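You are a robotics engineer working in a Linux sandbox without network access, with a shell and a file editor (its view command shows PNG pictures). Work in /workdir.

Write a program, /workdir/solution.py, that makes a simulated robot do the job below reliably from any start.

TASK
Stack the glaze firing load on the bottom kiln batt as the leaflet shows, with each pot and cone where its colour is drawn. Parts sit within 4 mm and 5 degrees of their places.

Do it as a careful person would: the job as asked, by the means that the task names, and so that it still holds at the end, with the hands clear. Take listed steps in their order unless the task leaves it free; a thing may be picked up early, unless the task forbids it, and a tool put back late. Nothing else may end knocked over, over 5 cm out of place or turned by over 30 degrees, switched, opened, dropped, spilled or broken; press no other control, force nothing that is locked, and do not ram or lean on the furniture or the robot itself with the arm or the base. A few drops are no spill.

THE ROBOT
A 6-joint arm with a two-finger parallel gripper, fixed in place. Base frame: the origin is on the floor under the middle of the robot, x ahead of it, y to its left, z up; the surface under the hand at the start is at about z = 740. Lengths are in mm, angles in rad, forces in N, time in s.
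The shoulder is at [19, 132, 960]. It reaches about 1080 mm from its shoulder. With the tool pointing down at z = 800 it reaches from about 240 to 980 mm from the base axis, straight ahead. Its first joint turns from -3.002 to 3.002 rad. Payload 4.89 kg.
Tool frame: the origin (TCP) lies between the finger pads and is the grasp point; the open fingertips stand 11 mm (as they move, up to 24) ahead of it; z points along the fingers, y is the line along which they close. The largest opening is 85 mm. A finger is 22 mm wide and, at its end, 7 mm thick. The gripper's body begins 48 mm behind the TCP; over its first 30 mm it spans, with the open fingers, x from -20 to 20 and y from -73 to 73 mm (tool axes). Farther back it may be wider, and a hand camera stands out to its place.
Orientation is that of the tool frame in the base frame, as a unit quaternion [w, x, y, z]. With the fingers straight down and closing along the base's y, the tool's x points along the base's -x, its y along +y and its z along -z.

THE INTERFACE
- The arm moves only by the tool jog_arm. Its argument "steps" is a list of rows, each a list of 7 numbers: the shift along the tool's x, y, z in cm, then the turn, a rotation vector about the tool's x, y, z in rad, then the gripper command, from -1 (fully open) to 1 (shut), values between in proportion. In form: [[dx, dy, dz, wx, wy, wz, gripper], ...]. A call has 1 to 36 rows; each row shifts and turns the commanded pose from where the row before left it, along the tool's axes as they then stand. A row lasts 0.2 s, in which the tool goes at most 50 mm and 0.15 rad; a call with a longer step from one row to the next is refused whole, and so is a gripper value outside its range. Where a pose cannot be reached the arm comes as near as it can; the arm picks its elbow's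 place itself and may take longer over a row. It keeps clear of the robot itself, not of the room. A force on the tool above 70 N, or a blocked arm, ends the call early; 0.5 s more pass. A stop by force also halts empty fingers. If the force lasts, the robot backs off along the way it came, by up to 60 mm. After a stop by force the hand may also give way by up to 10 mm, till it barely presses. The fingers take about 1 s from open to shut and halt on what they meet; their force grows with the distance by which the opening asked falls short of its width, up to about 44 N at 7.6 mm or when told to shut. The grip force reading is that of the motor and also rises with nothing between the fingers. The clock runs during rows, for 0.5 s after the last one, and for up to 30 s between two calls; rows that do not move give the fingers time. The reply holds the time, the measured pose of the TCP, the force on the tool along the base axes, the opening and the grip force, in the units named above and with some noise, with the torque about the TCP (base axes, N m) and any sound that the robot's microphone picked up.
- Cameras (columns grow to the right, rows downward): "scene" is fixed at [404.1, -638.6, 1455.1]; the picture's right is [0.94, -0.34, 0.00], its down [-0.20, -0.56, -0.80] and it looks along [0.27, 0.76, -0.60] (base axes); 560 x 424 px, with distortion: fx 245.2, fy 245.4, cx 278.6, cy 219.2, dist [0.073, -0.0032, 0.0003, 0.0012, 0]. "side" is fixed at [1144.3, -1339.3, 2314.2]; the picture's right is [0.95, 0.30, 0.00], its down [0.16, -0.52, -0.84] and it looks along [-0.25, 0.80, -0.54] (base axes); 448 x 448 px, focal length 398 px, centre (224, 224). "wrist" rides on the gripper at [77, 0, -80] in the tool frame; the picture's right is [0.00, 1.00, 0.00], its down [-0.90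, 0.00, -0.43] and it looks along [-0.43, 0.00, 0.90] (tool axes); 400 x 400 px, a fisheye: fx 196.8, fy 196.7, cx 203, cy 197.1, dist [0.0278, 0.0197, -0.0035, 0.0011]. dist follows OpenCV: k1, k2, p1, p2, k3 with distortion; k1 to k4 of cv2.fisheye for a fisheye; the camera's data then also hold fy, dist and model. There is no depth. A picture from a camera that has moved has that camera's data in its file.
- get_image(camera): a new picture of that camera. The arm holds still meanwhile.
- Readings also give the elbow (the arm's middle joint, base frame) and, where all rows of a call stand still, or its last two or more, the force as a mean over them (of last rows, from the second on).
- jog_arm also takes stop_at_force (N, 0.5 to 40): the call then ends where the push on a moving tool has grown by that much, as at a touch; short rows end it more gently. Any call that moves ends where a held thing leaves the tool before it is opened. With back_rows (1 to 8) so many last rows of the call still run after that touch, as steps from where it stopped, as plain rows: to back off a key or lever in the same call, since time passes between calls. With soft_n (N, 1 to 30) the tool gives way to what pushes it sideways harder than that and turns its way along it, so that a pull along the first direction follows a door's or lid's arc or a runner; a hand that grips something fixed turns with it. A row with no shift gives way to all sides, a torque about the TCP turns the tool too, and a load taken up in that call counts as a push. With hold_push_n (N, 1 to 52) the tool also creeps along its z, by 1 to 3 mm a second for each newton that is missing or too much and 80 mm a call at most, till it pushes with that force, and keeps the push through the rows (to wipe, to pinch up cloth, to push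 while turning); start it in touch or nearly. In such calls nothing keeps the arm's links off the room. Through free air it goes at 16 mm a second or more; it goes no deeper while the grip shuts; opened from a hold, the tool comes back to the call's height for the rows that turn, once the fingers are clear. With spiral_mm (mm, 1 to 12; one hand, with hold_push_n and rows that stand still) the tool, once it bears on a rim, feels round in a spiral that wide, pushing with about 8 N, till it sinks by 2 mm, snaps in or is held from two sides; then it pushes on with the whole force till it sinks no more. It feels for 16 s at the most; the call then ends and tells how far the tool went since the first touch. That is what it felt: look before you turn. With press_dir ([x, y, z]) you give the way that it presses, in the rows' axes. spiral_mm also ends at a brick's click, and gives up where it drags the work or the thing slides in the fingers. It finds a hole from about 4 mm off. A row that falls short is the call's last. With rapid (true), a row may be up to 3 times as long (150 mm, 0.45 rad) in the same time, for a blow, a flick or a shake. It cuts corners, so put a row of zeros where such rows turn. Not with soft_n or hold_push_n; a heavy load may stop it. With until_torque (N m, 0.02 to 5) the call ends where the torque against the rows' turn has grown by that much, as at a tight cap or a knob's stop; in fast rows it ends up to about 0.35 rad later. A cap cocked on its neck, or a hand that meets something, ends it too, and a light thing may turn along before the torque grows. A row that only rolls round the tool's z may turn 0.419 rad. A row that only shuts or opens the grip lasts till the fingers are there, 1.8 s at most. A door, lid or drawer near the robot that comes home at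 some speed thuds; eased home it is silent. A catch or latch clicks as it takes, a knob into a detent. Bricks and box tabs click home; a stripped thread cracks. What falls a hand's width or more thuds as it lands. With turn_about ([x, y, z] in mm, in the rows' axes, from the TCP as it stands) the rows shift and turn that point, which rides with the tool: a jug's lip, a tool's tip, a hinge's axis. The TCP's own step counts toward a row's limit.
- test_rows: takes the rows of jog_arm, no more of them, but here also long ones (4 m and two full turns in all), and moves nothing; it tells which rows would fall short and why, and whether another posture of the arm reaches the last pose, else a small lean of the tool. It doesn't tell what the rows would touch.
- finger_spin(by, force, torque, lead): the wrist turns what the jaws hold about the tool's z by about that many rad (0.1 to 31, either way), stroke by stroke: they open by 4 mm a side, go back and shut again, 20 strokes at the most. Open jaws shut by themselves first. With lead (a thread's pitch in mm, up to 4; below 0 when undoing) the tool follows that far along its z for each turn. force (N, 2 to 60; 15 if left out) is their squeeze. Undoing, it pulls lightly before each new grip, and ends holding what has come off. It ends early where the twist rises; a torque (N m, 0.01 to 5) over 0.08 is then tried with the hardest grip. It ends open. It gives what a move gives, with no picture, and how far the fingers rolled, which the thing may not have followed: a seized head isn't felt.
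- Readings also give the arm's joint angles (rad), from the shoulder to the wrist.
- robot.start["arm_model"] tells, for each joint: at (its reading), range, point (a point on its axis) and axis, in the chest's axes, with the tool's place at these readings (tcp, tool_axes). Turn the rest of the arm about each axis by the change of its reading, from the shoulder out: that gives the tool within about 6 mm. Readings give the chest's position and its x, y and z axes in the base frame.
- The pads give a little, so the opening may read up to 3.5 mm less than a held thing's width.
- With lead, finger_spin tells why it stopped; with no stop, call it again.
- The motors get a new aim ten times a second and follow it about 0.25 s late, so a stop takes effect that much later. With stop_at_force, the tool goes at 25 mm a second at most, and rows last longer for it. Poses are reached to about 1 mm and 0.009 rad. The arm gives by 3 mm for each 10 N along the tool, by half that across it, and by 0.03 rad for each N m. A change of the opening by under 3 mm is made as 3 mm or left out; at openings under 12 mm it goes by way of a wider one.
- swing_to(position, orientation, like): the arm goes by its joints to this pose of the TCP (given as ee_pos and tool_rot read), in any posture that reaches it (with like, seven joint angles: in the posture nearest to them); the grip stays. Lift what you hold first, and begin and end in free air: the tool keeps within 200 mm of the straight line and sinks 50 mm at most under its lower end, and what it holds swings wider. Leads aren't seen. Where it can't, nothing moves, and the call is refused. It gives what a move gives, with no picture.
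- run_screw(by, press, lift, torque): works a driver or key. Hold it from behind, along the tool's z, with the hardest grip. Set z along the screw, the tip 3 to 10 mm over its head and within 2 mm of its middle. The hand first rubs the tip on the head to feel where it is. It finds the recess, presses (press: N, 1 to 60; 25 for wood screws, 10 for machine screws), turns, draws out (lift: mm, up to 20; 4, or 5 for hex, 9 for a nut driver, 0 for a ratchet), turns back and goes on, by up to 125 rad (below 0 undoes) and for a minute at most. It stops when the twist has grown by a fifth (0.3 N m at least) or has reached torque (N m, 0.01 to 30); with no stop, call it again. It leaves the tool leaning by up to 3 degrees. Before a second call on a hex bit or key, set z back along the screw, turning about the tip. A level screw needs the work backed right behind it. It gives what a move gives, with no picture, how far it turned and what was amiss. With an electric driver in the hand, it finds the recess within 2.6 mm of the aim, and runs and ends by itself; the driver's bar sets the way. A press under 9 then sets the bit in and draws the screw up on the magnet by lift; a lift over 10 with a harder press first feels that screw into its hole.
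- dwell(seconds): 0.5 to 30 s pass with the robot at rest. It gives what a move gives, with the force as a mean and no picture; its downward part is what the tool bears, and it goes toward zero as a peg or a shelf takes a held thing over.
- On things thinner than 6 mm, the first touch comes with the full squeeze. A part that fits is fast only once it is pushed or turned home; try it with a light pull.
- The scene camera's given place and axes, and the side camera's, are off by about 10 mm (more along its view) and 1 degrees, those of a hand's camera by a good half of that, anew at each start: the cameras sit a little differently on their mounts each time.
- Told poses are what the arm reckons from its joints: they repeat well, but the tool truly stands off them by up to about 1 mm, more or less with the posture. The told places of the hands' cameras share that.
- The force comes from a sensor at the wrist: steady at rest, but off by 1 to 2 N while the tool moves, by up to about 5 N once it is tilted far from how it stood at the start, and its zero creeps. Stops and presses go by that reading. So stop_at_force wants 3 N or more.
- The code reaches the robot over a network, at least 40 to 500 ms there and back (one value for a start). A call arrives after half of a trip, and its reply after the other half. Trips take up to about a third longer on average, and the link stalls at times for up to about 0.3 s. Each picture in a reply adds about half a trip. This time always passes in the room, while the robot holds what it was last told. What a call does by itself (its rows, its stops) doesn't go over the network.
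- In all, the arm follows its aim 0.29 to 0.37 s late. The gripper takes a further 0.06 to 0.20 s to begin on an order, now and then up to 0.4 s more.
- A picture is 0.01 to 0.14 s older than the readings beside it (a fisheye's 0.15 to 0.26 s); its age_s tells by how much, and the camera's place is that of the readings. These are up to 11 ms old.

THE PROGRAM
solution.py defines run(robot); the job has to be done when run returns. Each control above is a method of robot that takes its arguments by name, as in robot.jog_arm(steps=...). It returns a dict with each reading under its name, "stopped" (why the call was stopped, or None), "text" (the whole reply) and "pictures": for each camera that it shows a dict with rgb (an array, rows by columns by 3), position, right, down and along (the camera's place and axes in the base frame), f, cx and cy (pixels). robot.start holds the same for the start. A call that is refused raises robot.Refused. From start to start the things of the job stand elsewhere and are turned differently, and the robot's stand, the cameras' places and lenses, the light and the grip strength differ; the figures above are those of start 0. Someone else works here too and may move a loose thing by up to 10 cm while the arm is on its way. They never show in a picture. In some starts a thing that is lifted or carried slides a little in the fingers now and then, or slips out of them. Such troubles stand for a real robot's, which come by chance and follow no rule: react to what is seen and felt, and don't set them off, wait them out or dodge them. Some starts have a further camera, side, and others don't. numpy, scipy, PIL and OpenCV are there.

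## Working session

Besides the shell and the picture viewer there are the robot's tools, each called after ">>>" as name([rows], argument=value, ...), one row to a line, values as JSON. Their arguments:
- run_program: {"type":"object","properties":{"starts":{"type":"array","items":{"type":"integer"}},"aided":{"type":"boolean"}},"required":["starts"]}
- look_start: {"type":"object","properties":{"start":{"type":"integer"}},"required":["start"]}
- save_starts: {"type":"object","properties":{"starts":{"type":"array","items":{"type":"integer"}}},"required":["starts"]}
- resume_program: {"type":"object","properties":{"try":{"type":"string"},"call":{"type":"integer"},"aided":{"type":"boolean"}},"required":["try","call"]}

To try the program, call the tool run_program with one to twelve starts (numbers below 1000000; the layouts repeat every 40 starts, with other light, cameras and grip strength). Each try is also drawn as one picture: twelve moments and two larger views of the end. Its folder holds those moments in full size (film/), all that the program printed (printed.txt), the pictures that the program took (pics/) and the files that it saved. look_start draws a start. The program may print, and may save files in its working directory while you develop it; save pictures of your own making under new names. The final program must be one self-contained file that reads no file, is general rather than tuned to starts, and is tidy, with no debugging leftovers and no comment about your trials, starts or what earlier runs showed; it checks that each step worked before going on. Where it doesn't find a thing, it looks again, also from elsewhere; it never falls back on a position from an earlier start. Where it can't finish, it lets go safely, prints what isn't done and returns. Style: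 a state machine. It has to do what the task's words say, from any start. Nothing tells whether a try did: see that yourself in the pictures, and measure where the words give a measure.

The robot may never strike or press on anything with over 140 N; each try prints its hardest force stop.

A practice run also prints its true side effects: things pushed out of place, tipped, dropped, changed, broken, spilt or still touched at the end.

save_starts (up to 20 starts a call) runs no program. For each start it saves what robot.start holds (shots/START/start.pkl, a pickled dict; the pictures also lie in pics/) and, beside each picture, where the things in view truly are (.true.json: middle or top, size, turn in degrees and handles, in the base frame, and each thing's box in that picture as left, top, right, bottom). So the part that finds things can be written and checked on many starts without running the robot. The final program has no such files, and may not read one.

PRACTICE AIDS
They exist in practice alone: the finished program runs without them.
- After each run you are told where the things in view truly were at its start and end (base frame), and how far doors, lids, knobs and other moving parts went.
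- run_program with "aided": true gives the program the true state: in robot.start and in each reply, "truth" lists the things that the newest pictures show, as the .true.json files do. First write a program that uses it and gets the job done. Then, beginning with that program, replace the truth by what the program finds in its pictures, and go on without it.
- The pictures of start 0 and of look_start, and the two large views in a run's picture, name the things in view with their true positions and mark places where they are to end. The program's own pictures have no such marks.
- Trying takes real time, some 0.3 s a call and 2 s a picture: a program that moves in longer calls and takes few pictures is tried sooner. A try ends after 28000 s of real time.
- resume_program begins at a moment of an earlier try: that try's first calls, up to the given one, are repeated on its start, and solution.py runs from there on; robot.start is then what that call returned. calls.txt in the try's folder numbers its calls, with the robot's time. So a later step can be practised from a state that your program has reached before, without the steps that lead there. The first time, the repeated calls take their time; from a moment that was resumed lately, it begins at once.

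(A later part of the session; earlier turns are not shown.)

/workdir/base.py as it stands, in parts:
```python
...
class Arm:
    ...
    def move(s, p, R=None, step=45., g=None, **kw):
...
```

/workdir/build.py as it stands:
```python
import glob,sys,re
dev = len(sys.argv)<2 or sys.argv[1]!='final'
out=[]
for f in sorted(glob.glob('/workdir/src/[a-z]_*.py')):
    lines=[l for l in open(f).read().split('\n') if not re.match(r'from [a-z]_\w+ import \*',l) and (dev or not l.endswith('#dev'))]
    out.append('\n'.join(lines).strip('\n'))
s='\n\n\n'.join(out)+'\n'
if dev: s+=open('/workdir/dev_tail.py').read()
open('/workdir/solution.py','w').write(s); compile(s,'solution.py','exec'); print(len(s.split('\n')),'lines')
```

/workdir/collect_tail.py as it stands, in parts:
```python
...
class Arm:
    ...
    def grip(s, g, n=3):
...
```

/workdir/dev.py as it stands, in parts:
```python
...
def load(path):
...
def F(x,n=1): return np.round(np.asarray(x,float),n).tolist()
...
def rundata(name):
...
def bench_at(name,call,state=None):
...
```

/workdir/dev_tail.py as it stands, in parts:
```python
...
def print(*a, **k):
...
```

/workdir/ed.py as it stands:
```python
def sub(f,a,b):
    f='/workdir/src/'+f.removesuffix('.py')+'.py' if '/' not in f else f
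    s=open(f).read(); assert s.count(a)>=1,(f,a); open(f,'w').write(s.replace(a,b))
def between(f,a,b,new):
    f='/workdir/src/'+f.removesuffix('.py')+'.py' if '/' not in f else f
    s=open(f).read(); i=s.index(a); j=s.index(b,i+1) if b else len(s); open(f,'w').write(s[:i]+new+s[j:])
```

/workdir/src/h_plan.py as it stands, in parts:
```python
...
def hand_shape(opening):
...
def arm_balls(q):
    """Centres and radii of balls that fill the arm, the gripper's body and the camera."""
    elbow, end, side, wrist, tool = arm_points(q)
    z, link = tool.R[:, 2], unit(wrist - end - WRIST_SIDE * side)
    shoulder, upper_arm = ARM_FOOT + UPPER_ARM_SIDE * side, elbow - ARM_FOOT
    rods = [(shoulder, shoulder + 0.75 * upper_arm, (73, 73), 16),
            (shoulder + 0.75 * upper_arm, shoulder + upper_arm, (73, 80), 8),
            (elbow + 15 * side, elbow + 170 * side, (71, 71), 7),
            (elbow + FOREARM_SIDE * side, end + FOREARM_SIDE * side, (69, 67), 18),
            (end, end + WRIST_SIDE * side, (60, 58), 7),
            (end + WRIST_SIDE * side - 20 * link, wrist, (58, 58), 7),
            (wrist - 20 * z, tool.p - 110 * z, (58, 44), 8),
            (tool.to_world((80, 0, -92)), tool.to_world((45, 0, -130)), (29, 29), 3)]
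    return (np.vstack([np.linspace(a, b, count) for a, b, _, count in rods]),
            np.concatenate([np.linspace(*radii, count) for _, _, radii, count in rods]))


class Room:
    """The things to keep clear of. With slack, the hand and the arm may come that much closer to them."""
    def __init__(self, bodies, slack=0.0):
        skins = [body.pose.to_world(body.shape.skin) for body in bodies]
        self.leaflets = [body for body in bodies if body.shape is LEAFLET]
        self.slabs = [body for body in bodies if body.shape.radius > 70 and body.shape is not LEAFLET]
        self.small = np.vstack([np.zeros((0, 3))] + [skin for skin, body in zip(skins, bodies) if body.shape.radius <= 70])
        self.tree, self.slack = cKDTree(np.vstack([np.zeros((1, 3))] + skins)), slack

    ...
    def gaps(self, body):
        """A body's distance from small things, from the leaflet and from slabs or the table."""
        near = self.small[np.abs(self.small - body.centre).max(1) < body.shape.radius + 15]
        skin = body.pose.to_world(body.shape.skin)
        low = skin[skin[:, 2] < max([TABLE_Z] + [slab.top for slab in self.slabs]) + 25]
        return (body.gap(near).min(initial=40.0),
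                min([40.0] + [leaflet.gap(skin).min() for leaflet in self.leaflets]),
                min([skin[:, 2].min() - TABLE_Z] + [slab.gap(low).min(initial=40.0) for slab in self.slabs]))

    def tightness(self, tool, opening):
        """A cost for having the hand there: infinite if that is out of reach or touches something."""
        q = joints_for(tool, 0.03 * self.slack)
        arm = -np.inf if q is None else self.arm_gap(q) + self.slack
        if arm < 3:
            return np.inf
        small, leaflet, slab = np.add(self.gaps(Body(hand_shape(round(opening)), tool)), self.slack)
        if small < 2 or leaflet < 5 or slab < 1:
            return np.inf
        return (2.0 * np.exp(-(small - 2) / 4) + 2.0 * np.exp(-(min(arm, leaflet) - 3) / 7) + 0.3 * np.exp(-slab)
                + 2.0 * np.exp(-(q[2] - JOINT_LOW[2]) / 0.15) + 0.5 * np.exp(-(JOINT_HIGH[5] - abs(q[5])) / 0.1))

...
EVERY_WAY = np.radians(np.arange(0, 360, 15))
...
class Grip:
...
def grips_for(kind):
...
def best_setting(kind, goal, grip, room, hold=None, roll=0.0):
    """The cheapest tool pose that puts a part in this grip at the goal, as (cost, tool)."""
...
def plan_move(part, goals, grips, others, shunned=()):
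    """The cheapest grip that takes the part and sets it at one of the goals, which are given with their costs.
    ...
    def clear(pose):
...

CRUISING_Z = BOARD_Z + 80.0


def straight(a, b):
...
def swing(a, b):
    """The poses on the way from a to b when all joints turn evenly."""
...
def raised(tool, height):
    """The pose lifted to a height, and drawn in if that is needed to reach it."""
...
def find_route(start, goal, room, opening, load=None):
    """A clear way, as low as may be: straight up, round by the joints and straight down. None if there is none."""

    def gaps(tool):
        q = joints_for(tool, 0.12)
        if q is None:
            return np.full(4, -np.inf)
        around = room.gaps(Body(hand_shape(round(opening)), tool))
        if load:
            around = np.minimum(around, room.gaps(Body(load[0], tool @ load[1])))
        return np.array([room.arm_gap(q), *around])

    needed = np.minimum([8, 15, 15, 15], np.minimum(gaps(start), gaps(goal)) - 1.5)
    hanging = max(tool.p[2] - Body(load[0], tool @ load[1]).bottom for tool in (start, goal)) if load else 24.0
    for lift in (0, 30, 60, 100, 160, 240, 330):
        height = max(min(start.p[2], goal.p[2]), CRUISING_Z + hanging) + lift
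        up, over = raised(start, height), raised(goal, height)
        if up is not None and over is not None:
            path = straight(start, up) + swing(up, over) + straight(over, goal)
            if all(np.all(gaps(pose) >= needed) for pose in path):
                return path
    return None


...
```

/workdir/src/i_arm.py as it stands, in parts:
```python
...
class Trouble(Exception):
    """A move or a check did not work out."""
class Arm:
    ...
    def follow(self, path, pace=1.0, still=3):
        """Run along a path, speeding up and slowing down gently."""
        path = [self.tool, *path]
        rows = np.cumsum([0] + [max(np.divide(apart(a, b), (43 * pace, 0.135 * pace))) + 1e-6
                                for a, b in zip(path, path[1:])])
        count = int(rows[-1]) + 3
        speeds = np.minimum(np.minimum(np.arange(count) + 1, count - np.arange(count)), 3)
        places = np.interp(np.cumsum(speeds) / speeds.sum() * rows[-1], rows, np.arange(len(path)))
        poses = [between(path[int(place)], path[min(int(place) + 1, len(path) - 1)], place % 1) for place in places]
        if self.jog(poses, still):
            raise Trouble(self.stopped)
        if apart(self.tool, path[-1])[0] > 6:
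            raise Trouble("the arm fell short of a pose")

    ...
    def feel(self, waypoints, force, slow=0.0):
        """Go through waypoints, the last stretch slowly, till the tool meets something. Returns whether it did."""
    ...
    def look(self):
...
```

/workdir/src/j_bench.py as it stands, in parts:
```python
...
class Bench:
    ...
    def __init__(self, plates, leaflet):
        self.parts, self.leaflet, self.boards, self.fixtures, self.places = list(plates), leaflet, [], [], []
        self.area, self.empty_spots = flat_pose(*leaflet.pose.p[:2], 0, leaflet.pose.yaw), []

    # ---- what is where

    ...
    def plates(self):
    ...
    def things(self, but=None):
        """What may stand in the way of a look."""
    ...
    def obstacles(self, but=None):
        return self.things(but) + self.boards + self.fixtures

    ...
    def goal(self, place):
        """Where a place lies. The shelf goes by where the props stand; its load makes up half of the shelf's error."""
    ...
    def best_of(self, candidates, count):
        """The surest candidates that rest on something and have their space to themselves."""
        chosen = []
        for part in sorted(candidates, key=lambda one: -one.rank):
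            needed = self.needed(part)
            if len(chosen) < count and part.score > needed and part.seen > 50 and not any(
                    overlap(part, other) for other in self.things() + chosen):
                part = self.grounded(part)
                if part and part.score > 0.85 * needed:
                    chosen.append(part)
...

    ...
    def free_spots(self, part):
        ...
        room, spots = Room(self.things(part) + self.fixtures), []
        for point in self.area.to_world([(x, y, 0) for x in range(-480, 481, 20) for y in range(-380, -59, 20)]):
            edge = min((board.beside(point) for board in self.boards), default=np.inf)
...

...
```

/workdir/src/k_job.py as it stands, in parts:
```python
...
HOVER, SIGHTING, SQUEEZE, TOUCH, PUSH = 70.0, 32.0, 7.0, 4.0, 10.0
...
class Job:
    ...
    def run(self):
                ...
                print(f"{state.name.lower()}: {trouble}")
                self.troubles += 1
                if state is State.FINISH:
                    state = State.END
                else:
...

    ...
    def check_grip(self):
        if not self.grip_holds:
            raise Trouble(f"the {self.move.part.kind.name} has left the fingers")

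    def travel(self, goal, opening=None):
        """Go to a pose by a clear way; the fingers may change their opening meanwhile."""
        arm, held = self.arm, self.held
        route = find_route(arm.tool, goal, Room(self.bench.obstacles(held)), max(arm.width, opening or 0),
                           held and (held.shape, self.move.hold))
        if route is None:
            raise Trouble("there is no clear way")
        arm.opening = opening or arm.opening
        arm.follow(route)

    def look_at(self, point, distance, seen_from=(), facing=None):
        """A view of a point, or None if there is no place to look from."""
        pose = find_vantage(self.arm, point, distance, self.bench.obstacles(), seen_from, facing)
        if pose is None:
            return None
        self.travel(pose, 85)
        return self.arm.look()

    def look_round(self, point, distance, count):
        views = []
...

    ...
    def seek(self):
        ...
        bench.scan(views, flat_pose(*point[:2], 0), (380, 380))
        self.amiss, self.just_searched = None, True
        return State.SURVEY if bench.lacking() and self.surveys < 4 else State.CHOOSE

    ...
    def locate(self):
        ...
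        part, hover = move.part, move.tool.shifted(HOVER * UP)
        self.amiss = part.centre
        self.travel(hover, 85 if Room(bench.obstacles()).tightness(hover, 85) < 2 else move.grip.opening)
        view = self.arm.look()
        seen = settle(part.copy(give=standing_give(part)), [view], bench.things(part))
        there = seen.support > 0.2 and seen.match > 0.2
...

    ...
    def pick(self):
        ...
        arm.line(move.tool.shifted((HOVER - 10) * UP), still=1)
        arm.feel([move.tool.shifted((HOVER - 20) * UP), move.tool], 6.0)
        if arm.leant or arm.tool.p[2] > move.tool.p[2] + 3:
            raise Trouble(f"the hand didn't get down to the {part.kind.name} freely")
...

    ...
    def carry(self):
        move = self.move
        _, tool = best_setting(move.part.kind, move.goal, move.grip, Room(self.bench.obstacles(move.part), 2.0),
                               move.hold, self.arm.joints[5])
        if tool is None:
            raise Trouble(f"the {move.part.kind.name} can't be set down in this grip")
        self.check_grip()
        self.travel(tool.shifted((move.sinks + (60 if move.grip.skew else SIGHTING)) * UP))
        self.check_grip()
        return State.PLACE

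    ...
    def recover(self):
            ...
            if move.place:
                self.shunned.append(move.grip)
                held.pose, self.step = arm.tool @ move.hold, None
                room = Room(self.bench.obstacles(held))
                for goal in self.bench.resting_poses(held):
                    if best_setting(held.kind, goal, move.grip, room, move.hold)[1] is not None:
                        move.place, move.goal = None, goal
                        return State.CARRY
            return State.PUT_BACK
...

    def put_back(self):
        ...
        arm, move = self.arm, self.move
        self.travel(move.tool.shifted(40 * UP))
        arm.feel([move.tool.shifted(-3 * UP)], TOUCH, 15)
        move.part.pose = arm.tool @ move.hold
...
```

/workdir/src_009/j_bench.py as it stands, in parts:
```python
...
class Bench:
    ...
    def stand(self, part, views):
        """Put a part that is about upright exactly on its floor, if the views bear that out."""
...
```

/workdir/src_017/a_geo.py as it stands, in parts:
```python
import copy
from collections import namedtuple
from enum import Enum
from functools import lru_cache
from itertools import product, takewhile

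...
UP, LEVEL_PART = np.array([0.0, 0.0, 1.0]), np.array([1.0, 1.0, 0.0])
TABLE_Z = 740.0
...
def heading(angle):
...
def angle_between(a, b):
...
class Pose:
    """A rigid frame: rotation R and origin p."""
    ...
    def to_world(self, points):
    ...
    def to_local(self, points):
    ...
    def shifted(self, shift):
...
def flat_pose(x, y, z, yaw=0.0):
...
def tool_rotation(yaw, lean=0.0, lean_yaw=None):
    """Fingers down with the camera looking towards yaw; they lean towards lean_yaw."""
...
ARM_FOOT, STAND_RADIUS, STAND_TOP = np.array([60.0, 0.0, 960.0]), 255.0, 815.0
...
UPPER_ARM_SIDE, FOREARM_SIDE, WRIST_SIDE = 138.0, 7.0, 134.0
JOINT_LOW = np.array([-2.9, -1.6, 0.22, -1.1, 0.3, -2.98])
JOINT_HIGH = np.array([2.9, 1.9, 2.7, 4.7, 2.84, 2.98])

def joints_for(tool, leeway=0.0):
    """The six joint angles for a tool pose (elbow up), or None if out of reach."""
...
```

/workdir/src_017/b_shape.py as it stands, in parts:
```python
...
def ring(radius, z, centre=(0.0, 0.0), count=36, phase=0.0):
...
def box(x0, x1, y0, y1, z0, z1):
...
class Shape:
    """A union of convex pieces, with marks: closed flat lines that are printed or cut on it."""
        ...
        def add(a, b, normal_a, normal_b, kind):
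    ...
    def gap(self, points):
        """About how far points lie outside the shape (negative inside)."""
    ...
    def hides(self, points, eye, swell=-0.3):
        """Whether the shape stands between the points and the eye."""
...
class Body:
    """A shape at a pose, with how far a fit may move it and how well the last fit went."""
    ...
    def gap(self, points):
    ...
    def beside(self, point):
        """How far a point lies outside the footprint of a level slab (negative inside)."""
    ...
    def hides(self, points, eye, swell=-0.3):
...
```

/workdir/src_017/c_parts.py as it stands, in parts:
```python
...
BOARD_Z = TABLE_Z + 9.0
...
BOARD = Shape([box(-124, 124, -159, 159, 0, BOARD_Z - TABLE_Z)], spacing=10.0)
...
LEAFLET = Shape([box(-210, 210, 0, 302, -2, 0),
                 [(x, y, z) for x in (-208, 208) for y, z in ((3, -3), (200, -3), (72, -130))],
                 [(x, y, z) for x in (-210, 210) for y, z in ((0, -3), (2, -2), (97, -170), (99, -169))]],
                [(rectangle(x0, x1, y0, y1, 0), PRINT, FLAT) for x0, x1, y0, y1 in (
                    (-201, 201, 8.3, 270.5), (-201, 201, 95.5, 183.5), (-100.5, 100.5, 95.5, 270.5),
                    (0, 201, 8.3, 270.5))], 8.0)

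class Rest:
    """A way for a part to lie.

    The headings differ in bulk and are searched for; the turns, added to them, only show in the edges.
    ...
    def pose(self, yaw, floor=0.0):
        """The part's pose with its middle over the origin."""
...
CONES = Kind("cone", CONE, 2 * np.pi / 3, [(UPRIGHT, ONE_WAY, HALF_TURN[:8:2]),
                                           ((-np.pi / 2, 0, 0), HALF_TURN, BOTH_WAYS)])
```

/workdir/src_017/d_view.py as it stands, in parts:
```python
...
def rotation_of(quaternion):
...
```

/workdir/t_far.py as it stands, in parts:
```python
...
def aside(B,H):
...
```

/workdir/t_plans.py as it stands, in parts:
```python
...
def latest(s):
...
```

```bash
cd /workdir && cp -r src src_018 && cat src/b_shape.py && grep -n "def find_boards" -A32 src/g_search.py && cat dev_tail.py
```

```text
from a_geo import *
# ---------------------------------------------------------------- shapes

OUTLINE, CREASE, PRINT = 0, 1, 2

# Which way a mark faces, as (outward from its middle, away from the top or bottom face that it lies in).
FLAT, INNER_WALL, NEAR_SIDE = (0, 1), (-1, -0.15), (1, 0.2)


def ring(radius, z, centre=(0.0, 0.0), count=36, phase=0.0):
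    a = phase + 2 * np.pi * np.arange(count) / count
    return np.column_stack([centre[0] + radius * np.cos(a), centre[1] + radius * np.sin(a), np.full(count, z)])


def rectangle(x0, x1, y0, y1, z):
    return np.array([[x0, y0, z], [x1, y0, z], [x1, y1, z], [x0, y1, z]], float)


def box(x0, x1, y0, y1, z0, z1):
    return np.vstack([rectangle(x0, x1, y0, y1, z0), rectangle(x0, x1, y0, y1, z1)])


def turned(*profile, **options):
    """The corners of a turned body, from its (radius, height) profile."""
    return np.vstack([ring(radius, z, **options) for radius, z in profile])


def along(a, b, spacing):
    count = max(1, int(round(np.linalg.norm(b - a) / spacing)))
    return a + (b - a) * ((np.arange(count) + 0.5) / count)[:, None]


class Shape:
    """A union of convex pieces, with marks: closed flat lines that are printed or cut on it."""

    def __init__(self, pieces, marks=(), spacing=3.0):
        self.pieces = [np.asarray(piece, float) for piece in pieces]
        self.corners = np.vstack(self.pieces)
        self.middle = (self.corners.min(0) + self.corners.max(0)) / 2
        self.radius = np.linalg.norm(self.corners - self.middle, axis=1).max()
        self.planes, rows, skin = [], [], []
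        random = np.random.default_rng(0)

        def add(a, b, normal_a, normal_b, kind):
            rows.extend([*point, *unit(b - a), *normal_a, *normal_b, kind] for point in along(a, b, spacing))

        for piece in self.pieces:
            hull = ConvexHull(piece)
            normals = hull.equations[:, :3]
            self.planes.append(np.unique(hull.equations.round(4), axis=0))
            triangles = piece[hull.simplices]
            areas = np.linalg.norm(np.cross(*np.diff(triangles, axis=1).swapaxes(0, 1)), axis=1)
            chosen = random.choice(len(areas), int(hull.area / (1.5 * spacing) ** 2), p=areas / areas.sum())
            skin.append((random.dirichlet([1, 1, 1], len(chosen))[..., None] * triangles[chosen]).sum(1))
            for i, neighbours in enumerate(hull.neighbors):
                for j in neighbours[neighbours > i]:
                    fold = angle_between(normals[i], normals[j])
                    if fold > 0.01:
                        a, b = piece[np.intersect1d(hull.simplices[i], hull.simplices[j])]
                        add(a, b, normals[i], normals[j], CREASE if fold > 0.9 else OUTLINE)
        folds = len(rows)
        for line, kind, (outward, upward) in marks:
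            for a, b in zip(line, np.roll(line, -1, 0)):
                face = UP if a[2] > self.middle[2] else -UP
                add(a, b, unit(outward * unit(np.cross(b - a, UP)) + upward * face), face, kind)
        rows, self.folds = np.array(rows), np.arange(len(rows)) < folds
        self.points, self.tangents = rows[:, :3], rows[:, 3:6]
        self.normals_a, self.normals_b, self.kinds = rows[:, 6:9], rows[:, 9:12], rows[:, 12].astype(int)
        self.frame = np.vstack([self.corners, self.points[self.kinds == CREASE]])
        self.skin = np.vstack([self.frame, *skin])
        scatter = random.uniform(self.corners.min(0), self.corners.max(0), (600, 3))
        self.inner = scatter[self.gap(scatter) < -1.0][:80]

    def gap(self, points):
        """About how far points lie outside the shape (negative inside)."""
        return np.min([(points @ planes[:, :3].T + planes[:, 3]).max(-1) for planes in self.planes], axis=0)

    def roof(self, up):
        """The inner points, raised to just under the surface."""
        points = self.inner[:, None] + np.arange(0, 2 * self.radius, 2.0)[:, None] * up
        return points[np.arange(len(points)), (self.gap(points) < 0).cumsum(1).argmax(1)]

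    def hides(self, points, eye, swell=-0.3):
        """Whether the shape stands between the points and the eye."""
        hidden = np.zeros(len(points), bool)
        for planes in self.planes:
            start = points @ planes[:, :3].T + planes[:, 3] - swell
            slope = (eye - points) @ planes[:, :3].T + 1e-9
            t = -start / slope
            hidden |= np.where(slope < 0, t, 0).max(1, initial=0) < np.where(slope > 0, t, 1).min(1, initial=1)
        return hidden

    def contour(self, eye):
        """The edge points seen from the eye, their tangents, outward directions and kinds."""
        sight = eye - self.points
        front_a, front_b = (self.normals_a * sight).sum(1) > 0, (self.normals_b * sight).sum(1) > 0
        outline = (front_a != front_b) & self.folds
        keep = np.nonzero(outline | (front_a & front_b & (self.kinds != OUTLINE)))[0]
        if len(self.planes) > 1:
            keep = keep[~self.hides(self.points[keep], eye)]
        return (self.points[keep], self.tangents[keep], (self.normals_a + self.normals_b)[keep],
                np.where(outline[keep], OUTLINE, self.kinds[keep]))


class Body:
    """A shape at a pose, with how far a fit may move it and how well the last fit went."""

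    sunk = -np.inf

    def __init__(self, shape, pose, give=None, colour=None):
        self.shape, self.pose, self.give, self.colour = shape, pose, give, colour
        self.support = self.match = 0.0
        self.seen = 0

    @property
    def centre(self):
        return self.pose.to_world(self.shape.middle)

    @property
    def bottom(self):
        return self.pose.p[2] + (self.shape.corners @ self.pose.R[2]).min()

    @property
    def top(self):
        return self.pose.p[2] + (self.shape.corners @ self.pose.R[2]).max()

    def gap(self, points):
        return self.shape.gap(self.pose.to_local(points))

    def beside(self, point):
        """How far a point lies outside the footprint of a level slab (negative inside)."""
        return (np.abs(self.pose.to_local(point)) - self.shape.corners.max(0))[:2].max()

    def hides(self, points, eye, swell=-0.3):
        return self.shape.hides(self.pose.to_local(points), self.pose.to_local(eye), swell)
347:def find_boards(views, frame, size, known):
348-    """The wooden boards that the parts are laid out on."""
349-    boards = []
350-    for _, (pose,) in Volume(views, frame, size, 6, [BOARD_Z - 1]).guesses(BOARDS, "board", [], [TABLE_Z], 3):
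351-        board = Body(BOARD, pose, LEVEL, "board")
352-        fit([board], views, (12, 8, 5), by_colour=True, others=known)
353-        fit([board], views, (4, 3, 2), others=known)
354-        if board.support > 0.3 and not any(overlap(board, other) for other in boards):
355-            boards.append(board)
356-    return boards
357-
358-
359-# ---------------------------------------------------------------- reading the leaflet
360-
361-POT_COLOURS = ["blue", "yellow", "teal", "pink", "green"]
362-
363-# Where the page shows the pots on the setters (step 3), and the pots and cones of the finished load.
364-DRAWN_LOWER_POTS = [(34.5, 238.5), (47.2, 223.0), (73.0, 233.0)]
365-DRAWN_UPPER_POTS = [(-120.5, 78.5), (-75.5, 70.5)]
366-DRAWN_CONES = [(-117.5, 61.0), (-104.8, 59.5), (-93.1, 58.5)]
367-
368-
369-def drawn_colours(view, leaflet, spots, half_width):
370-    """The colour that a view shows at each spot of the page."""
371-    patch = np.array([(x, y, 0) for x in np.linspace(-half_width, half_width, 5) for y in np.linspace(-3, 3, 7)])
372-    pixels = view.pixels(leaflet.pose.to_world(np.array([(*spot, 0) for spot in spots])[:, None] + patch))
373-    if not sample(view.clear, pixels).all():
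374-        return None
375-    return np.median(sample(view.rgb, pixels), axis=1)
376-
377-
378-def name_pots(colours, cast):
379-    """The names of the five pots' colours, or None if they aren't plain."""

import pickle, time, os, traceback
_T0 = time.time(); _SN = []; _LOG = []
def _f(x):
    if isinstance(x, Pose):
        return "<%.1f %.1f %.1f y%.1f t%.1f>" % (*x.p, np.degrees(x.yaw), np.degrees(x.tilt))
    if isinstance(x, (bool, np.bool_)): return str(bool(x))
    if isinstance(x, (float, np.floating)): return "%.2f" % x
    if isinstance(x, np.ndarray): return "[" + " ".join(_f(v) for v in x) + "]"
    if isinstance(x, (tuple, list)): return "(" + " ".join(_f(v) for v in x) + ")"
    return str(x)
_NOTES = []; _STATES = []
def _state(job):
    b, m, c = job.bench, job.move, job.arm.camera; P = lambda p: p and (p.R, p.p)
    return dict(parts=[(p.kind.name, p.colour, P(p.pose), p.held, next((i for i, q in enumerate(b.places) if q.part is p), None), bool(m and m.part is p), p.give is STANDING) for p in b.parts],
                leaflet=P(b.leaflet.pose), boards=[P(x.pose) for x in b.boards], fixtures=[(x.shape is RACK, P(x.pose)) for x in b.fixtures],
                mount=P(c.told_mount), error=c.error, cast=c.cast, move=m and dict(goal=P(m.goal), hold=P(m.hold), tool=P(m.tool), place=m.place and b.places.index(m.place)))
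def note(*a):
    _NOTES.append("%3d %4.0f " % (len(_LOG), time.time() - _T0) + " ".join(_f(x) for x in a))
    if a[0] == "==" and JOB.bench: _STATES.append((len(_LOG), a[1], _state(JOB)))
    if os.environ.get("LOUD"): print(_NOTES[-1], flush=True)
def snap(view, bodies, others, zoom=2):
    im = cv2.resize(view.rgb.astype(np.uint8)[:, :, ::-1], None, fx=zoom, fy=zoom, interpolation=cv2.INTER_CUBIC).copy()
    for b in bodies:
        _, px, _, k = visible_contour(b, view, in_the_way(others, b, view.place.p))
        for p, kk in zip((px + .5) * zoom - .5, k):
            cv2.circle(im, tuple((p * 16).round().astype(int)), 12, [(0, 0, 255), (255, 0, 255), (0, 200, 0)][kk], -1, cv2.LINE_AA, 4)
    _SN.append(("s%03d" % len(_LOG), cv2.imencode(".jpg", im, [1, 88])[1]))
class _Rec:
    def __init__(s, r): s.r, s.start, s.Refused = r, r.start, r.Refused
    def __getattr__(s, n):
        def f(**k):
            o = getattr(s.r, n)(**k); _LOG.append((n, k, o)); return o
        return f
_print = print
def print(*a, **k):
    _NOTES.append("%3d PRINT " % len(_LOG) + " ".join(map(str, a))); _print(*a)
def run(robot):
    global JOB
    try:
        JOB = Job(_Rec(robot)); JOB.run()
    except Exception as e:
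        if type(e).__name__ == "Stop": raise
        print(traceback.format_exc()[-600:])
    finally:
        if not os.environ.get("LOUD"):
            open("notes.txt", "w").write("\n".join(_NOTES) + "\n")
            pickle.dump((robot.start, _LOG, _SN), open("log.pkl", "wb")); pickle.dump(_STATES, open("states.pkl", "wb"))
            _print("calls", len(_LOG), "real", round(time.time() - _T0), "cpu", round(time.process_time()))
```

```bash
cd /workdir && export OMP_NUM_THREADS=1 OPENBLAS_NUM_THREADS=1 && cat > t.py <<'E'
from t_plans import *
for s in range(40):
    name=latest(s)
    if not name: print(s,'none'); continue
    st,L,S=rundata(name); c,n,D=[x for x in S if x[1]=='CHOOSE'][0]; B=bench_at(name,c,n)
    P=B.area.to_local(np.array([p.centre for p in B.parts])); bo=B.area.to_local(np.vstack([b.pose.to_world(BOARD.corners) for b in B.boards]))
    print(s,name,'foot',F(B.area.to_local(ARM_FOOT)[:2],0),'parts x',F([P[:,0].min(),P[:,0].max()],0),'y',F([P[:,1].min(),P[:,1].max()],0),'boards',F(bo.min(0)[:2],0),F(bo.max(0)[:2],0),'reach',F([min(np.hypot(*(p.centre-ARM_FOOT)[:2]) for p in B.parts),max(np.hypot(*(p.centre-ARM_FOOT)[:2]) for p in B.parts)],0),flush=True); rundata.cache_clear()
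E
timeout 550 python t.py
```

```text
0 none
1 016_start41 foot [-75.0, 505.0] parts x [-412.0, 298.0] y [-420.0, 35.0] boards [-449.0, -435.0] [380.0, -16.0] reach [532.0, 953.0]
2 none
3 none
4 none
5 012_start5 foot [-85.0, 504.0] parts x [-392.0, 351.0] y [-389.0, -11.0] boards [-411.0, -410.0] [442.0, -59.0] reach [535.0, 992.0]
6 none
7 015_start7 foot [-49.0, 503.0] parts x [-354.0, 406.0] y [-431.0, 2.0] boards [-356.0, -439.0] [490.0, 16.0] reach [558.0, 961.0]
8 013_start48 foot [-121.0, 575.0] parts x [-408.0, 359.0] y [-363.0, 38.0] boards [-431.0, -378.0] [431.0, -45.0] reach [609.0, 1028.0]
9 012_start9 foot [-209.0, 466.0] parts x [-360.0, 447.0] y [-439.0, -55.0] boards [-352.0, -462.0] [505.0, 10.0] reach [542.0, 1010.0]
10 015_start10 foot [-211.0, 528.0] parts x [-466.0, 318.0] y [-346.0, 32.0] boards [-474.0, -380.0] [393.0, -41.0] reach [507.0, 968.0]
11 013_start51 foot [-170.0, 519.0] parts x [-450.0, 315.0] y [-370.0, 47.0] boards [-433.0, -376.0] [372.0, -14.0] reach [549.0, 968.0]
12 015_start12 foot [-152.0, 514.0] parts x [-405.0, 348.0] y [-368.0, 7.0] boards [-426.0, -391.0] [418.0, -31.0] reach [560.0, 955.0]
13 012_start13 foot [-11.0, -798.0] parts x [-433.0, 294.0] y [-364.0, 37.0] boards [-441.0, -389.0] [360.0, -30.0] reach [449.0, 918.0]
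14 015_start14 foot [-177.0, 478.0] parts x [-422.0, 350.0] y [-405.0, -56.0] boards [-430.0, -457.0] [437.0, -9.0] reach [542.0, 944.0]
15 none
16 015_start16 foot [62.0, 489.0] parts x [-411.0, 351.0] y [-432.0, 119.0] boards [-433.0, -463.0] [449.0, -15.0] reach [558.0, 965.0]
17 015_start17 foot [-116.0, 527.0] parts x [-449.0, 254.0] y [-397.0, 129.0] boards [-490.0, -458.0] [355.0, -3.0] reach [500.0, 955.0]
18 014_start178 foot [-5.0, 565.0] parts x [-468.0, 234.0] y [-435.0, -46.0] boards [-504.0, -452.0] [328.0, 4.0] reach [651.0, 1021.0]
19 014_start59 foot [-93.0, 487.0] parts x [-391.0, 381.0] y [-403.0, -30.0] boards [-400.0, -403.0] [446.0, -82.0] reach [566.0, 938.0]
20 016_start20 foot [-86.0, 546.0] parts x [-381.0, 330.0] y [-423.0, -37.0] boards [-405.0, -437.0] [403.0, -40.0] reach [612.0, 984.0]
21 013_start61 foot [-220.0, 478.0] parts x [-390.0, 367.0] y [-397.0, 58.0] boards [-426.0, -415.0] [441.0, -28.0] reach [424.0, 1014.0]
22 014_start102 foot [42.0, 502.0] parts x [-431.0, 325.0] y [-382.0, 45.0] boards [-440.0, -447.0] [411.0, -31.0] reach [546.0, 943.0]
23 014_start63 foot [-104.0, 563.0] parts x [-394.0, 350.0] y [-377.0, -11.0] boards [-402.0, -377.0] [427.0, -38.0] reach [643.0, 1001.0]
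24 016_start24 foot [-5.0, 508.0] parts x [-390.0, 349.0] y [-382.0, -11.0] boards [-418.0, -401.0] [406.0, -58.0] reach [620.0, 942.0]
25 014_start65 foot [-36.0, 507.0] parts x [-392.0, 362.0] y [-435.0, 83.0] boards [-420.0, -464.0] [466.0, -20.0] reach [484.0, 1003.0]
26 013_start66 foot [28.0, 545.0] parts x [-442.0, 311.0] y [-409.0, 111.0] boards [-473.0, -454.0] [382.0, -21.0] reach [597.0, 994.0]
27 none
28 016_start28 foot [7.0, 500.0] parts x [-488.0, 204.0] y [-444.0, 147.0] boards [-523.0, -486.0] [310.0, 16.0] reach [565.0, 956.0]
29 none
30 014_start70 foot [-95.0, 548.0] parts x [-431.0, 294.0] y [-325.0, 114.0] boards [-459.0, -357.0] [358.0, -18.0] reach [482.0, 934.0]
31 016_start31 foot [-38.0, 490.0] parts x [-407.0, 335.0] y [-404.0, -17.0] boards [-427.0, -408.0] [405.0, -72.0] reach [581.0, 935.0]
32 015_start152 foot [-84.0, 523.0] parts x [-317.0, 428.0] y [-348.0, 66.0] boards [-325.0, -372.0] [494.0, -36.0] reach [510.0, 919.0]
33 014_start73 foot [-4.0, 526.0] parts x [-369.0, 386.0] y [-361.0, -1.0] boards [-371.0, -371.0] [441.0, -40.0] reach [592.0, 958.0]
34 016_start34 foot [-163.0, 493.0] parts x [-358.0, 373.0] y [-403.0, 44.0] boards [-395.0, -404.0] [452.0, -40.0] reach [485.0, 965.0]
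35 016_start35 foot [-92.0, 541.0] parts x [-376.0, 385.0] y [-356.0, 14.0] boards [-381.0, -374.0] [451.0, -31.0] reach [584.0, 944.0]
36 013_start76 foot [-166.0, 562.0] parts x [-405.0, 365.0] y [-385.0, 52.0] boards [-399.0, -404.0] [444.0, -14.0] reach [563.0, 973.0]
37 015_start37 foot [-50.0, 547.0] parts x [-440.0, 254.0] y [-403.0, 89.0] boards [-461.0, -432.0] [347.0, -46.0] reach [505.0, 977.0]
38 013_start78 foot [-108.0, 572.0] parts x [-402.0, 328.0] y [-347.0, 19.0] boards [-423.0, -397.0] [408.0, -25.0] reach [586.0, 950.0]
39 016_start39 foot [-87.0, 513.0] parts x [-412.0, 303.0] y [-370.0, 53.0] boards [-435.0, -427.0] [397.0, -63.0] reach [547.0, 931.0]
```

```bash
cd /workdir && export OMP_NUM_THREADS=1 OPENBLAS_NUM_THREADS=1 && cat > e1.py <<'E'
from ed import *
sub('a_geo','import copy\n','import copy\nimport heapq\n')
sub('a_geo','import product, takewhile','import islice, product, takewhile')
sub('c_parts','''

class Rest:''','''
# To the leaflet's right, this job's stretch of the bench ends and another's things stand. The arm keeps out of there.
FENCE = Shape([box(580, 700, -130, 380, 0, 265)], spacing=12.0)


class Rest:''')
sub('h_plan','''        self.leaflets = [body for body in bodies if body.shape is LEAFLET]
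        self.slabs = [body for body in bodies if body.shape.radius > 70 and body.shape is not LEAFLET]
''','''        self.walls = [body for body in bodies if body.shape in (LEAFLET, FENCE)]
        self.slabs = [body for body in bodies if body.shape.radius > 70 and body not in self.walls]
''')
sub('h_plan','"""A body\'s distance from small things, from the leaflet and from slabs or the table."""','"""A body\'s distance from small things, from the leaflet or the fence, and from slabs or the table."""')
sub('h_plan','min([40.0] + [leaflet.gap(skin).min() for leaflet in self.leaflets]),','min([40.0] + [wall.gap(skin).min() for wall in self.walls if wall.gap(body.centre) < body.shape.radius + 40]),')
sub('h_plan','small, leaflet, slab = np.add','small, wall, slab = np.add')
sub('h_plan','or leaflet < 5 or','or wall < 5 or')
sub('h_plan','min(arm, leaflet)','min(arm, wall)')
sub('h_plan','''(73, 73), 16),
            (shoulder + 0.75 * upper_arm, shoulder + upper_arm, (73, 80), 8),''','''(73, 73), 16),
            (shoulder + 0.75 * upper_arm, shoulder + upper_arm, (75, 83), 8),''')
sub('h_plan','CRUISING_Z = BOARD_Z + 80.0\n','''CRUISING_Z = BOARD_Z + 80.0
SIDE_STEPS = np.vstack([ring(35, 10, count=8), ring(80, 20, count=8)])
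''')
between('h_plan','''    needed = np.minimum([8, 15''',None,'''    def clear(path):
        return all(np.all(gaps(pose) >= needed) for pose in path)

    def way_up(tool, height, steps):
        for foot in [tool, *map(tool.shifted, steps)]:
            top = raised(foot, height)
            path = top and [tool, *(straight(tool, foot) if foot is not tool else []), *straight(foot, top)]
            if path and clear(path):
                return path
        return None

    needed = np.minimum([8, 15, 15, 15], np.minimum(gaps(start), gaps(goal)) - 1.5)
    hanging = max(tool.p[2] - Body(load[0], tool @ load[1]).bottom for tool in (start, goal)) if load else 24.0
    for steps, lift in product(([], SIDE_STEPS), (0, 30, 60, 100, 160, 240, 330)):
        height = max(min(start.p[2], goal.p[2]), CRUISING_Z + hanging) + lift
        up = way_up(start, height, steps)
        down = up and way_up(goal, height, steps)
        across = down and swing(up[-1], down[-1])
        if across and clear(across):
            return up[1:] + across + down[-2::-1]
    return None


def vantages(arm, point, distance, bodies, seen_from=(), facing=None):
    """Poses that show a point, from another side than the given eyes did; the best first."""
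    room, mount, out = Room(bodies), arm.camera.mount, np.arctan2(*(point - ARM_FOOT)[1::-1])
    screens = [body for body in bodies if body.gap(point) > 8]
    options = []
    for yaw in EVERY_WAY:
        for lean, towards in ((0, 0), (0.3, out), (0.55, out), (0.35, yaw)):
            R = tool_rotation(yaw, lean, towards)
            for back, farther in ((0, 0), (0, 70), (70, 0), (140, 0), (0, 160)):
                eye = point - R @ mount.R[:, 2] * (distance + farther) - back * heading(out)
                tool = Pose(R, eye - R @ mount.p)
                q = joints_for(tool) if min(eye[2], tool.p[2]) > 865 and reach_of(tool.p) > LEAST_REACH else None
                if q is not None:
                    cost = 0.6 * lean + (back + farther) / 90 + np.abs(q - arm.joints) @ [0.5, 0.3, 0.3, 0.2, 0.3, 0.2]
                    cost += sum(2.5 * np.exp(-(angle_between(eye - point, old - point) / 0.5) ** 2) for old in seen_from)
                    cost += 0 if facing is None else 4 * angle_between(eye - point, facing) ** 2
                    heapq.heappush(options, (cost, len(options), False, tool, eye))
    while options and options[0][0] < np.inf:
        cost, index, checked, tool, eye = heapq.heappop(options)
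        if checked:
            yield tool
        elif not Body(hand_shape(85), tool).hides(point[None], eye, 12)[0]:
            cost += 2 * room.tightness(tool, 85) + 3 * any(body.hides(point[None], eye)[0] for body in screens)
            heapq.heappush(options, (cost, index, True, tool, eye))
''')
sub('h_plan','''"""A clear way, as low as may be: straight up, round by the joints and straight down. None if there is none."""''','''"""A clear way, as low as may be: up, round by the joints and down, if need be by steps aside. Else None."""''')
sub('a_geo','''JOINT_LOW =''','''LEAST_REACH, MOST_REACH = 320.0, 1130.0
JOINT_LOW =''')
sub('a_geo','''def joints_for(''','''def reach_of(point):
    return float(np.hypot(*(point - ARM_FOOT)[:2]))


def joints_for(''')
sub('i_arm','path[-1])[0] > 6:','path[-1])[0] > 9:')
sub('j_bench','''        self.area, self.empty_spots = flat_pose(*leaflet.pose.p[:2], 0, leaflet.pose.yaw), []
''','''        self.area, self.empty_spots = flat_pose(*leaflet.pose.p[:2], 0, leaflet.pose.yaw), []
        self.fence = Body(FENCE, self.area.shifted(TABLE_Z * UP))
''')
sub('j_bench','return self.things(but) + self.boards + self.fixtures','''return [*self.things(but), *self.boards, *self.fixtures, self.fence]

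    def within(self, point):
        """Whether a point lies on this job's stretch of the bench."""
        x, y, _ = self.area.to_local(point)
        return abs(x) < 620 and -560 < y < 280 and LEAST_REACH < reach_of(point) < MOST_REACH''')
sub('j_bench','''            if len(chosen) < count and part.score > needed and part.seen > 50 and not any(
                    overlap''','''            if len(chosen) < count and part.score > needed and part.seen > 50 and self.within(part.centre) and not any(
                    overlap''')
between('j_bench','''        for point in self.area.to_world([(x, y, 0)''','''        chosen = []
        for _, point in sorted(spots''','''        for x, y in product(range(-480, 481, 20), range(-380, -59, 20)):
            point = self.area.to_world((x, y, 0))
            edge = min((board.beside(point) for board in self.boards), default=np.inf)
            point[2] = BOARD_Z if edge < 0 else TABLE_Z
            clearance, reach = room.tree.query(point + 15 * UP)[0], reach_of(point)
            ours = edge < (100 if x < 330 else 0) and not any(plate.beside(point) < 0 for plate in self.plates())
            if ours and part.shape.radius < min(abs(edge), clearance - 12) and 550 < reach < 880:
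                spots.append((abs(reach - 720) / 5 - min(clearance, 110.0) + 30 * (edge > 0), point))
''')
between('k_job','    def travel(self','    def look_round','''    def travel(self, goal, opening=None):
        """Go to a pose by a clear way; the fingers may change their opening meanwhile. Returns whether there was one."""
        arm, held = self.arm, self.held
        route = find_route(arm.tool, goal, Room(self.bench.obstacles(held)), max(arm.width, opening or 0),
                           held and (held.shape, self.move.hold))
        if route:
            arm.opening = opening or arm.opening
            arm.follow(route)
        return bool(route)

    def look_at(self, point, distance, seen_from=(), facing=None):
        """A view of a point, or None if there is no place to look from."""
        poses = islice(vantages(self.arm, point, distance, self.bench.obstacles(), seen_from, facing), 0, 12, 4)
        return self.arm.look() if any(self.travel(pose, 85) for pose in poses) else None

''')
sub('k_job','''        self.amiss = part.centre
        self.travel(hover, 85 if Room(bench.obstacles()).tightness(hover, 85) < 2 else move.grip.opening)
        view = self.arm.look()
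''','''        self.shunned.append(move.grip)
        wide = Room(bench.obstacles()).tightness(hover, 85) < 2
        if not ((wide and self.travel(hover, 85)) or self.travel(hover, move.grip.opening)):
            raise Trouble(f"there is no clear way to the {part.kind.name}")
        self.shunned.pop()
        self.amiss, view = part.centre, self.arm.look()
''')
sub('k_job','''        self.travel(tool.shifted((move.sinks + (60 if move.grip.skew else SIGHTING)) * UP))
''','''        if not self.travel(tool.shifted((move.sinks + (60 if move.grip.skew else SIGHTING)) * UP)):
            raise Trouble(f"there is no clear way for the {move.part.kind.name}")
''')
sub('k_job','''        self.travel(move.tool.shifted(40 * UP))
''','''        if not self.travel(move.tool.shifted(40 * UP)):
            raise Trouble(f"there is no clear way back for the {move.part.kind.name}")
''')
sub('k_job','''        self.troubles += 1
        views = self.look_round(point, 250, 3)
''','''        self.troubles, self.amiss = self.troubles + 1, None
        views = self.look_round(point, 250, 3)
''')
sub('k_job','''        self.amiss, self.just_searched = None, True
''','''        self.just_searched = True
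''')
E
python e1.py && python build.py && grep -n "find_vantage\|leaflets" src/*.py t_*.py dev.py rp.py
```

```text
2441 lines
src/g_search.py:339:    leaflets = [Body(LEAFLET, pose, LEVEL, "white") for _, pose in sorted(guesses, key=lambda guess: -guess[0])[:3]]
src/g_search.py:340:    for leaflet in leaflets:
src/g_search.py:343:    best = max(leaflets, key=lambda leaflet: leaflet.support)
```

```bash
cd /workdir && export OMP_NUM_THREADS=1 OPENBLAS_NUM_THREADS=1 && cat > e1.py <<'E'
from ed import *
sub('k_job','''        arm.feel([move.tool.shifted((HOVER - 20) * UP), move.tool], 6.0)
''','''        to_floor = 3.0 * (part.kind is CONES and grip.rough)
        arm.feel([move.tool.shifted((HOVER - 20) * UP), move.tool.shifted(-to_floor * UP)], 6.0)
''')
sub('k_job','''        if not self.grip_holds:
            self.bench.empty_spots.append''','''        if not (self.grip_holds or grip.rough):
            self.bench.empty_spots.append''')
sub('k_job','''        _, tool = best_setting(move.part.kind, move.goal, move.grip, Room(self.bench.obstacles(move.part), 2.0),
                               move.hold, self.arm.joints[5])
''','''        room, goal = Room(self.bench.obstacles(move.part), 2.0), move.goal.shifted(4.0 * move.grip.rough * UP)
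        _, tool = best_setting(move.part.kind, goal, move.grip, room, move.hold, self.arm.joints[5])
''')
E
python e1.py && python build.py && cat > t_routes.py <<'E'
from t_plans import *
def last_tool(L,call):
    o=[l[2] for l in L[:call] if l[0]=='jog_arm'][-1]; return Pose(rotation_of(o['tool_rot']),o['ee_pos']),o['width']
def newest(s):
    for r in sorted(glob.glob('runs/0[12][0-9]_start*'),reverse=True):
        if int(r.split('start')[1])%40==s and not r.startswith(('runs/017','runs/018')) and os.path.exists(r+'/states.pkl') and os.path.getsize(r+'/states.pkl')>1000: return r[5:]
for s in sys.argv[1:]:
    name=s if '_' in s else newest(int(s))
    if not name: print(s,'none'); continue
    try: st,L,S=rundata(name)
    except Exception as e: print(s,name,'unreadable'); continue
    o=[]; t0=time.time(); done=set()
    for c,n,D in S:
        if n!='LOCATE' or c in done: continue
        done.add(c); B=bench_at(name,c,n); p=B.mine; i=D['move']['place']
        if i is None: o.append(p.kind.name[:3]+':aside'); continue
        pl=B.places[i]; tag='%s%d'%(p.kind.name[:3],pl.step)
        cost,grip,tool,goal=plan_move(p,[(0.0,B.goal(pl))],grips_for(p.kind),B.obstacles(p))
        if cost>3:
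            c0=plan_move(p,[(0.0,B.goal(pl))],grips_for(p.kind),B.obstacles(p)[:-1])[0]
            o.append('%s:%.1f'%(tag,cost)+('(%.1f unfenced)'%c0 if abs(c0-cost)>.2 else ''))
        if cost==np.inf: continue
        start,w=last_tool(L,c); room=Room(B.obstacles()); hover=tool.shifted(70*UP); t1=time.time()
        wide=room.tightness(hover,85)<2
        if not ((wide and find_route(start,hover,room,85)) or find_route(start,hover,room,max(w,grip.opening))): o.append(tag+':NO-WAY-TO')
        _,t=best_setting(p.kind,goal,grip,Room(B.obstacles(p),2.0),grip.hold,joints_for(tool)[5])
        if t is None or not find_route(hover,t.shifted((pl.sinks+32)*UP),Room(B.obstacles(p)),grip.width,(p.shape,grip.hold)): o.append(tag+':NO-CARRY')
        if time.time()-t1>3: o.append(tag+':slow%.0f'%(time.time()-t1))
    print(s,name,*o,round(time.time()-t0),'s',flush=True); rundata.cache_clear()
E
(timeout 1500 python t_routes.py 018_start1002 $(seq 0 19) > v/r0.txt 2>&1 &) ; timeout 560 python t_routes.py $(seq 20 39) > v/r1.txt 2>&1; cat v/r0.txt v/r1.txt
```

```text
2442 lines
018_start1002 018_start1002 72 s
0 none
1 016_start41 hol7:4.9 30 s
2 none
3 none
4 none
5 012_start5 1 s
6 none
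7 015_start7 pro:aside 30 s
8 013_start48 hol:aside con8:3.1 con8:3.1 29 s
9 012_start9 1 s
10 015_start10 hol7:4.0 31 s
11 013_start51 hol:aside 33 s
12 015_start12 29 s
13 012_start13 2 s
14 015_start14 33 s
15 none
16 015_start16 33 s
17 015_start17 25 s
18 014_start178 hol:aside hol:aside hol7:6.1 29 s
19 014_start59 hol:aside 31 s
20 016_start20 set2:3.1 41 s
21 013_start61 hol:aside hol:aside 29 s
22 014_start102 32 s
23 014_start63 hol7:4.3 35 s
24 016_start24 hol:aside 28 s
25 014_start65 pro:aside hol:aside hol7:3.1 29 s
26 013_start66 set2:3.6 hol:aside hol:aside 28 s
27 011_start27 2 s
28 016_start28 hol7:4.0 30 s
29 010_start29 2 s
30 014_start70 31 s
31 016_start31 30 s
32 015_start152 hol7:5.4 27 s
33 014_start73 25 s
34 016_start34 29 s
35 016_start35 hol:aside hol:aside 36 s
36 013_start76 hol:aside hol:aside 28 s
37 015_start37 hol7:3.4 27 s
38 013_start78 hol:aside 26 s
39 016_start39 35 s
```

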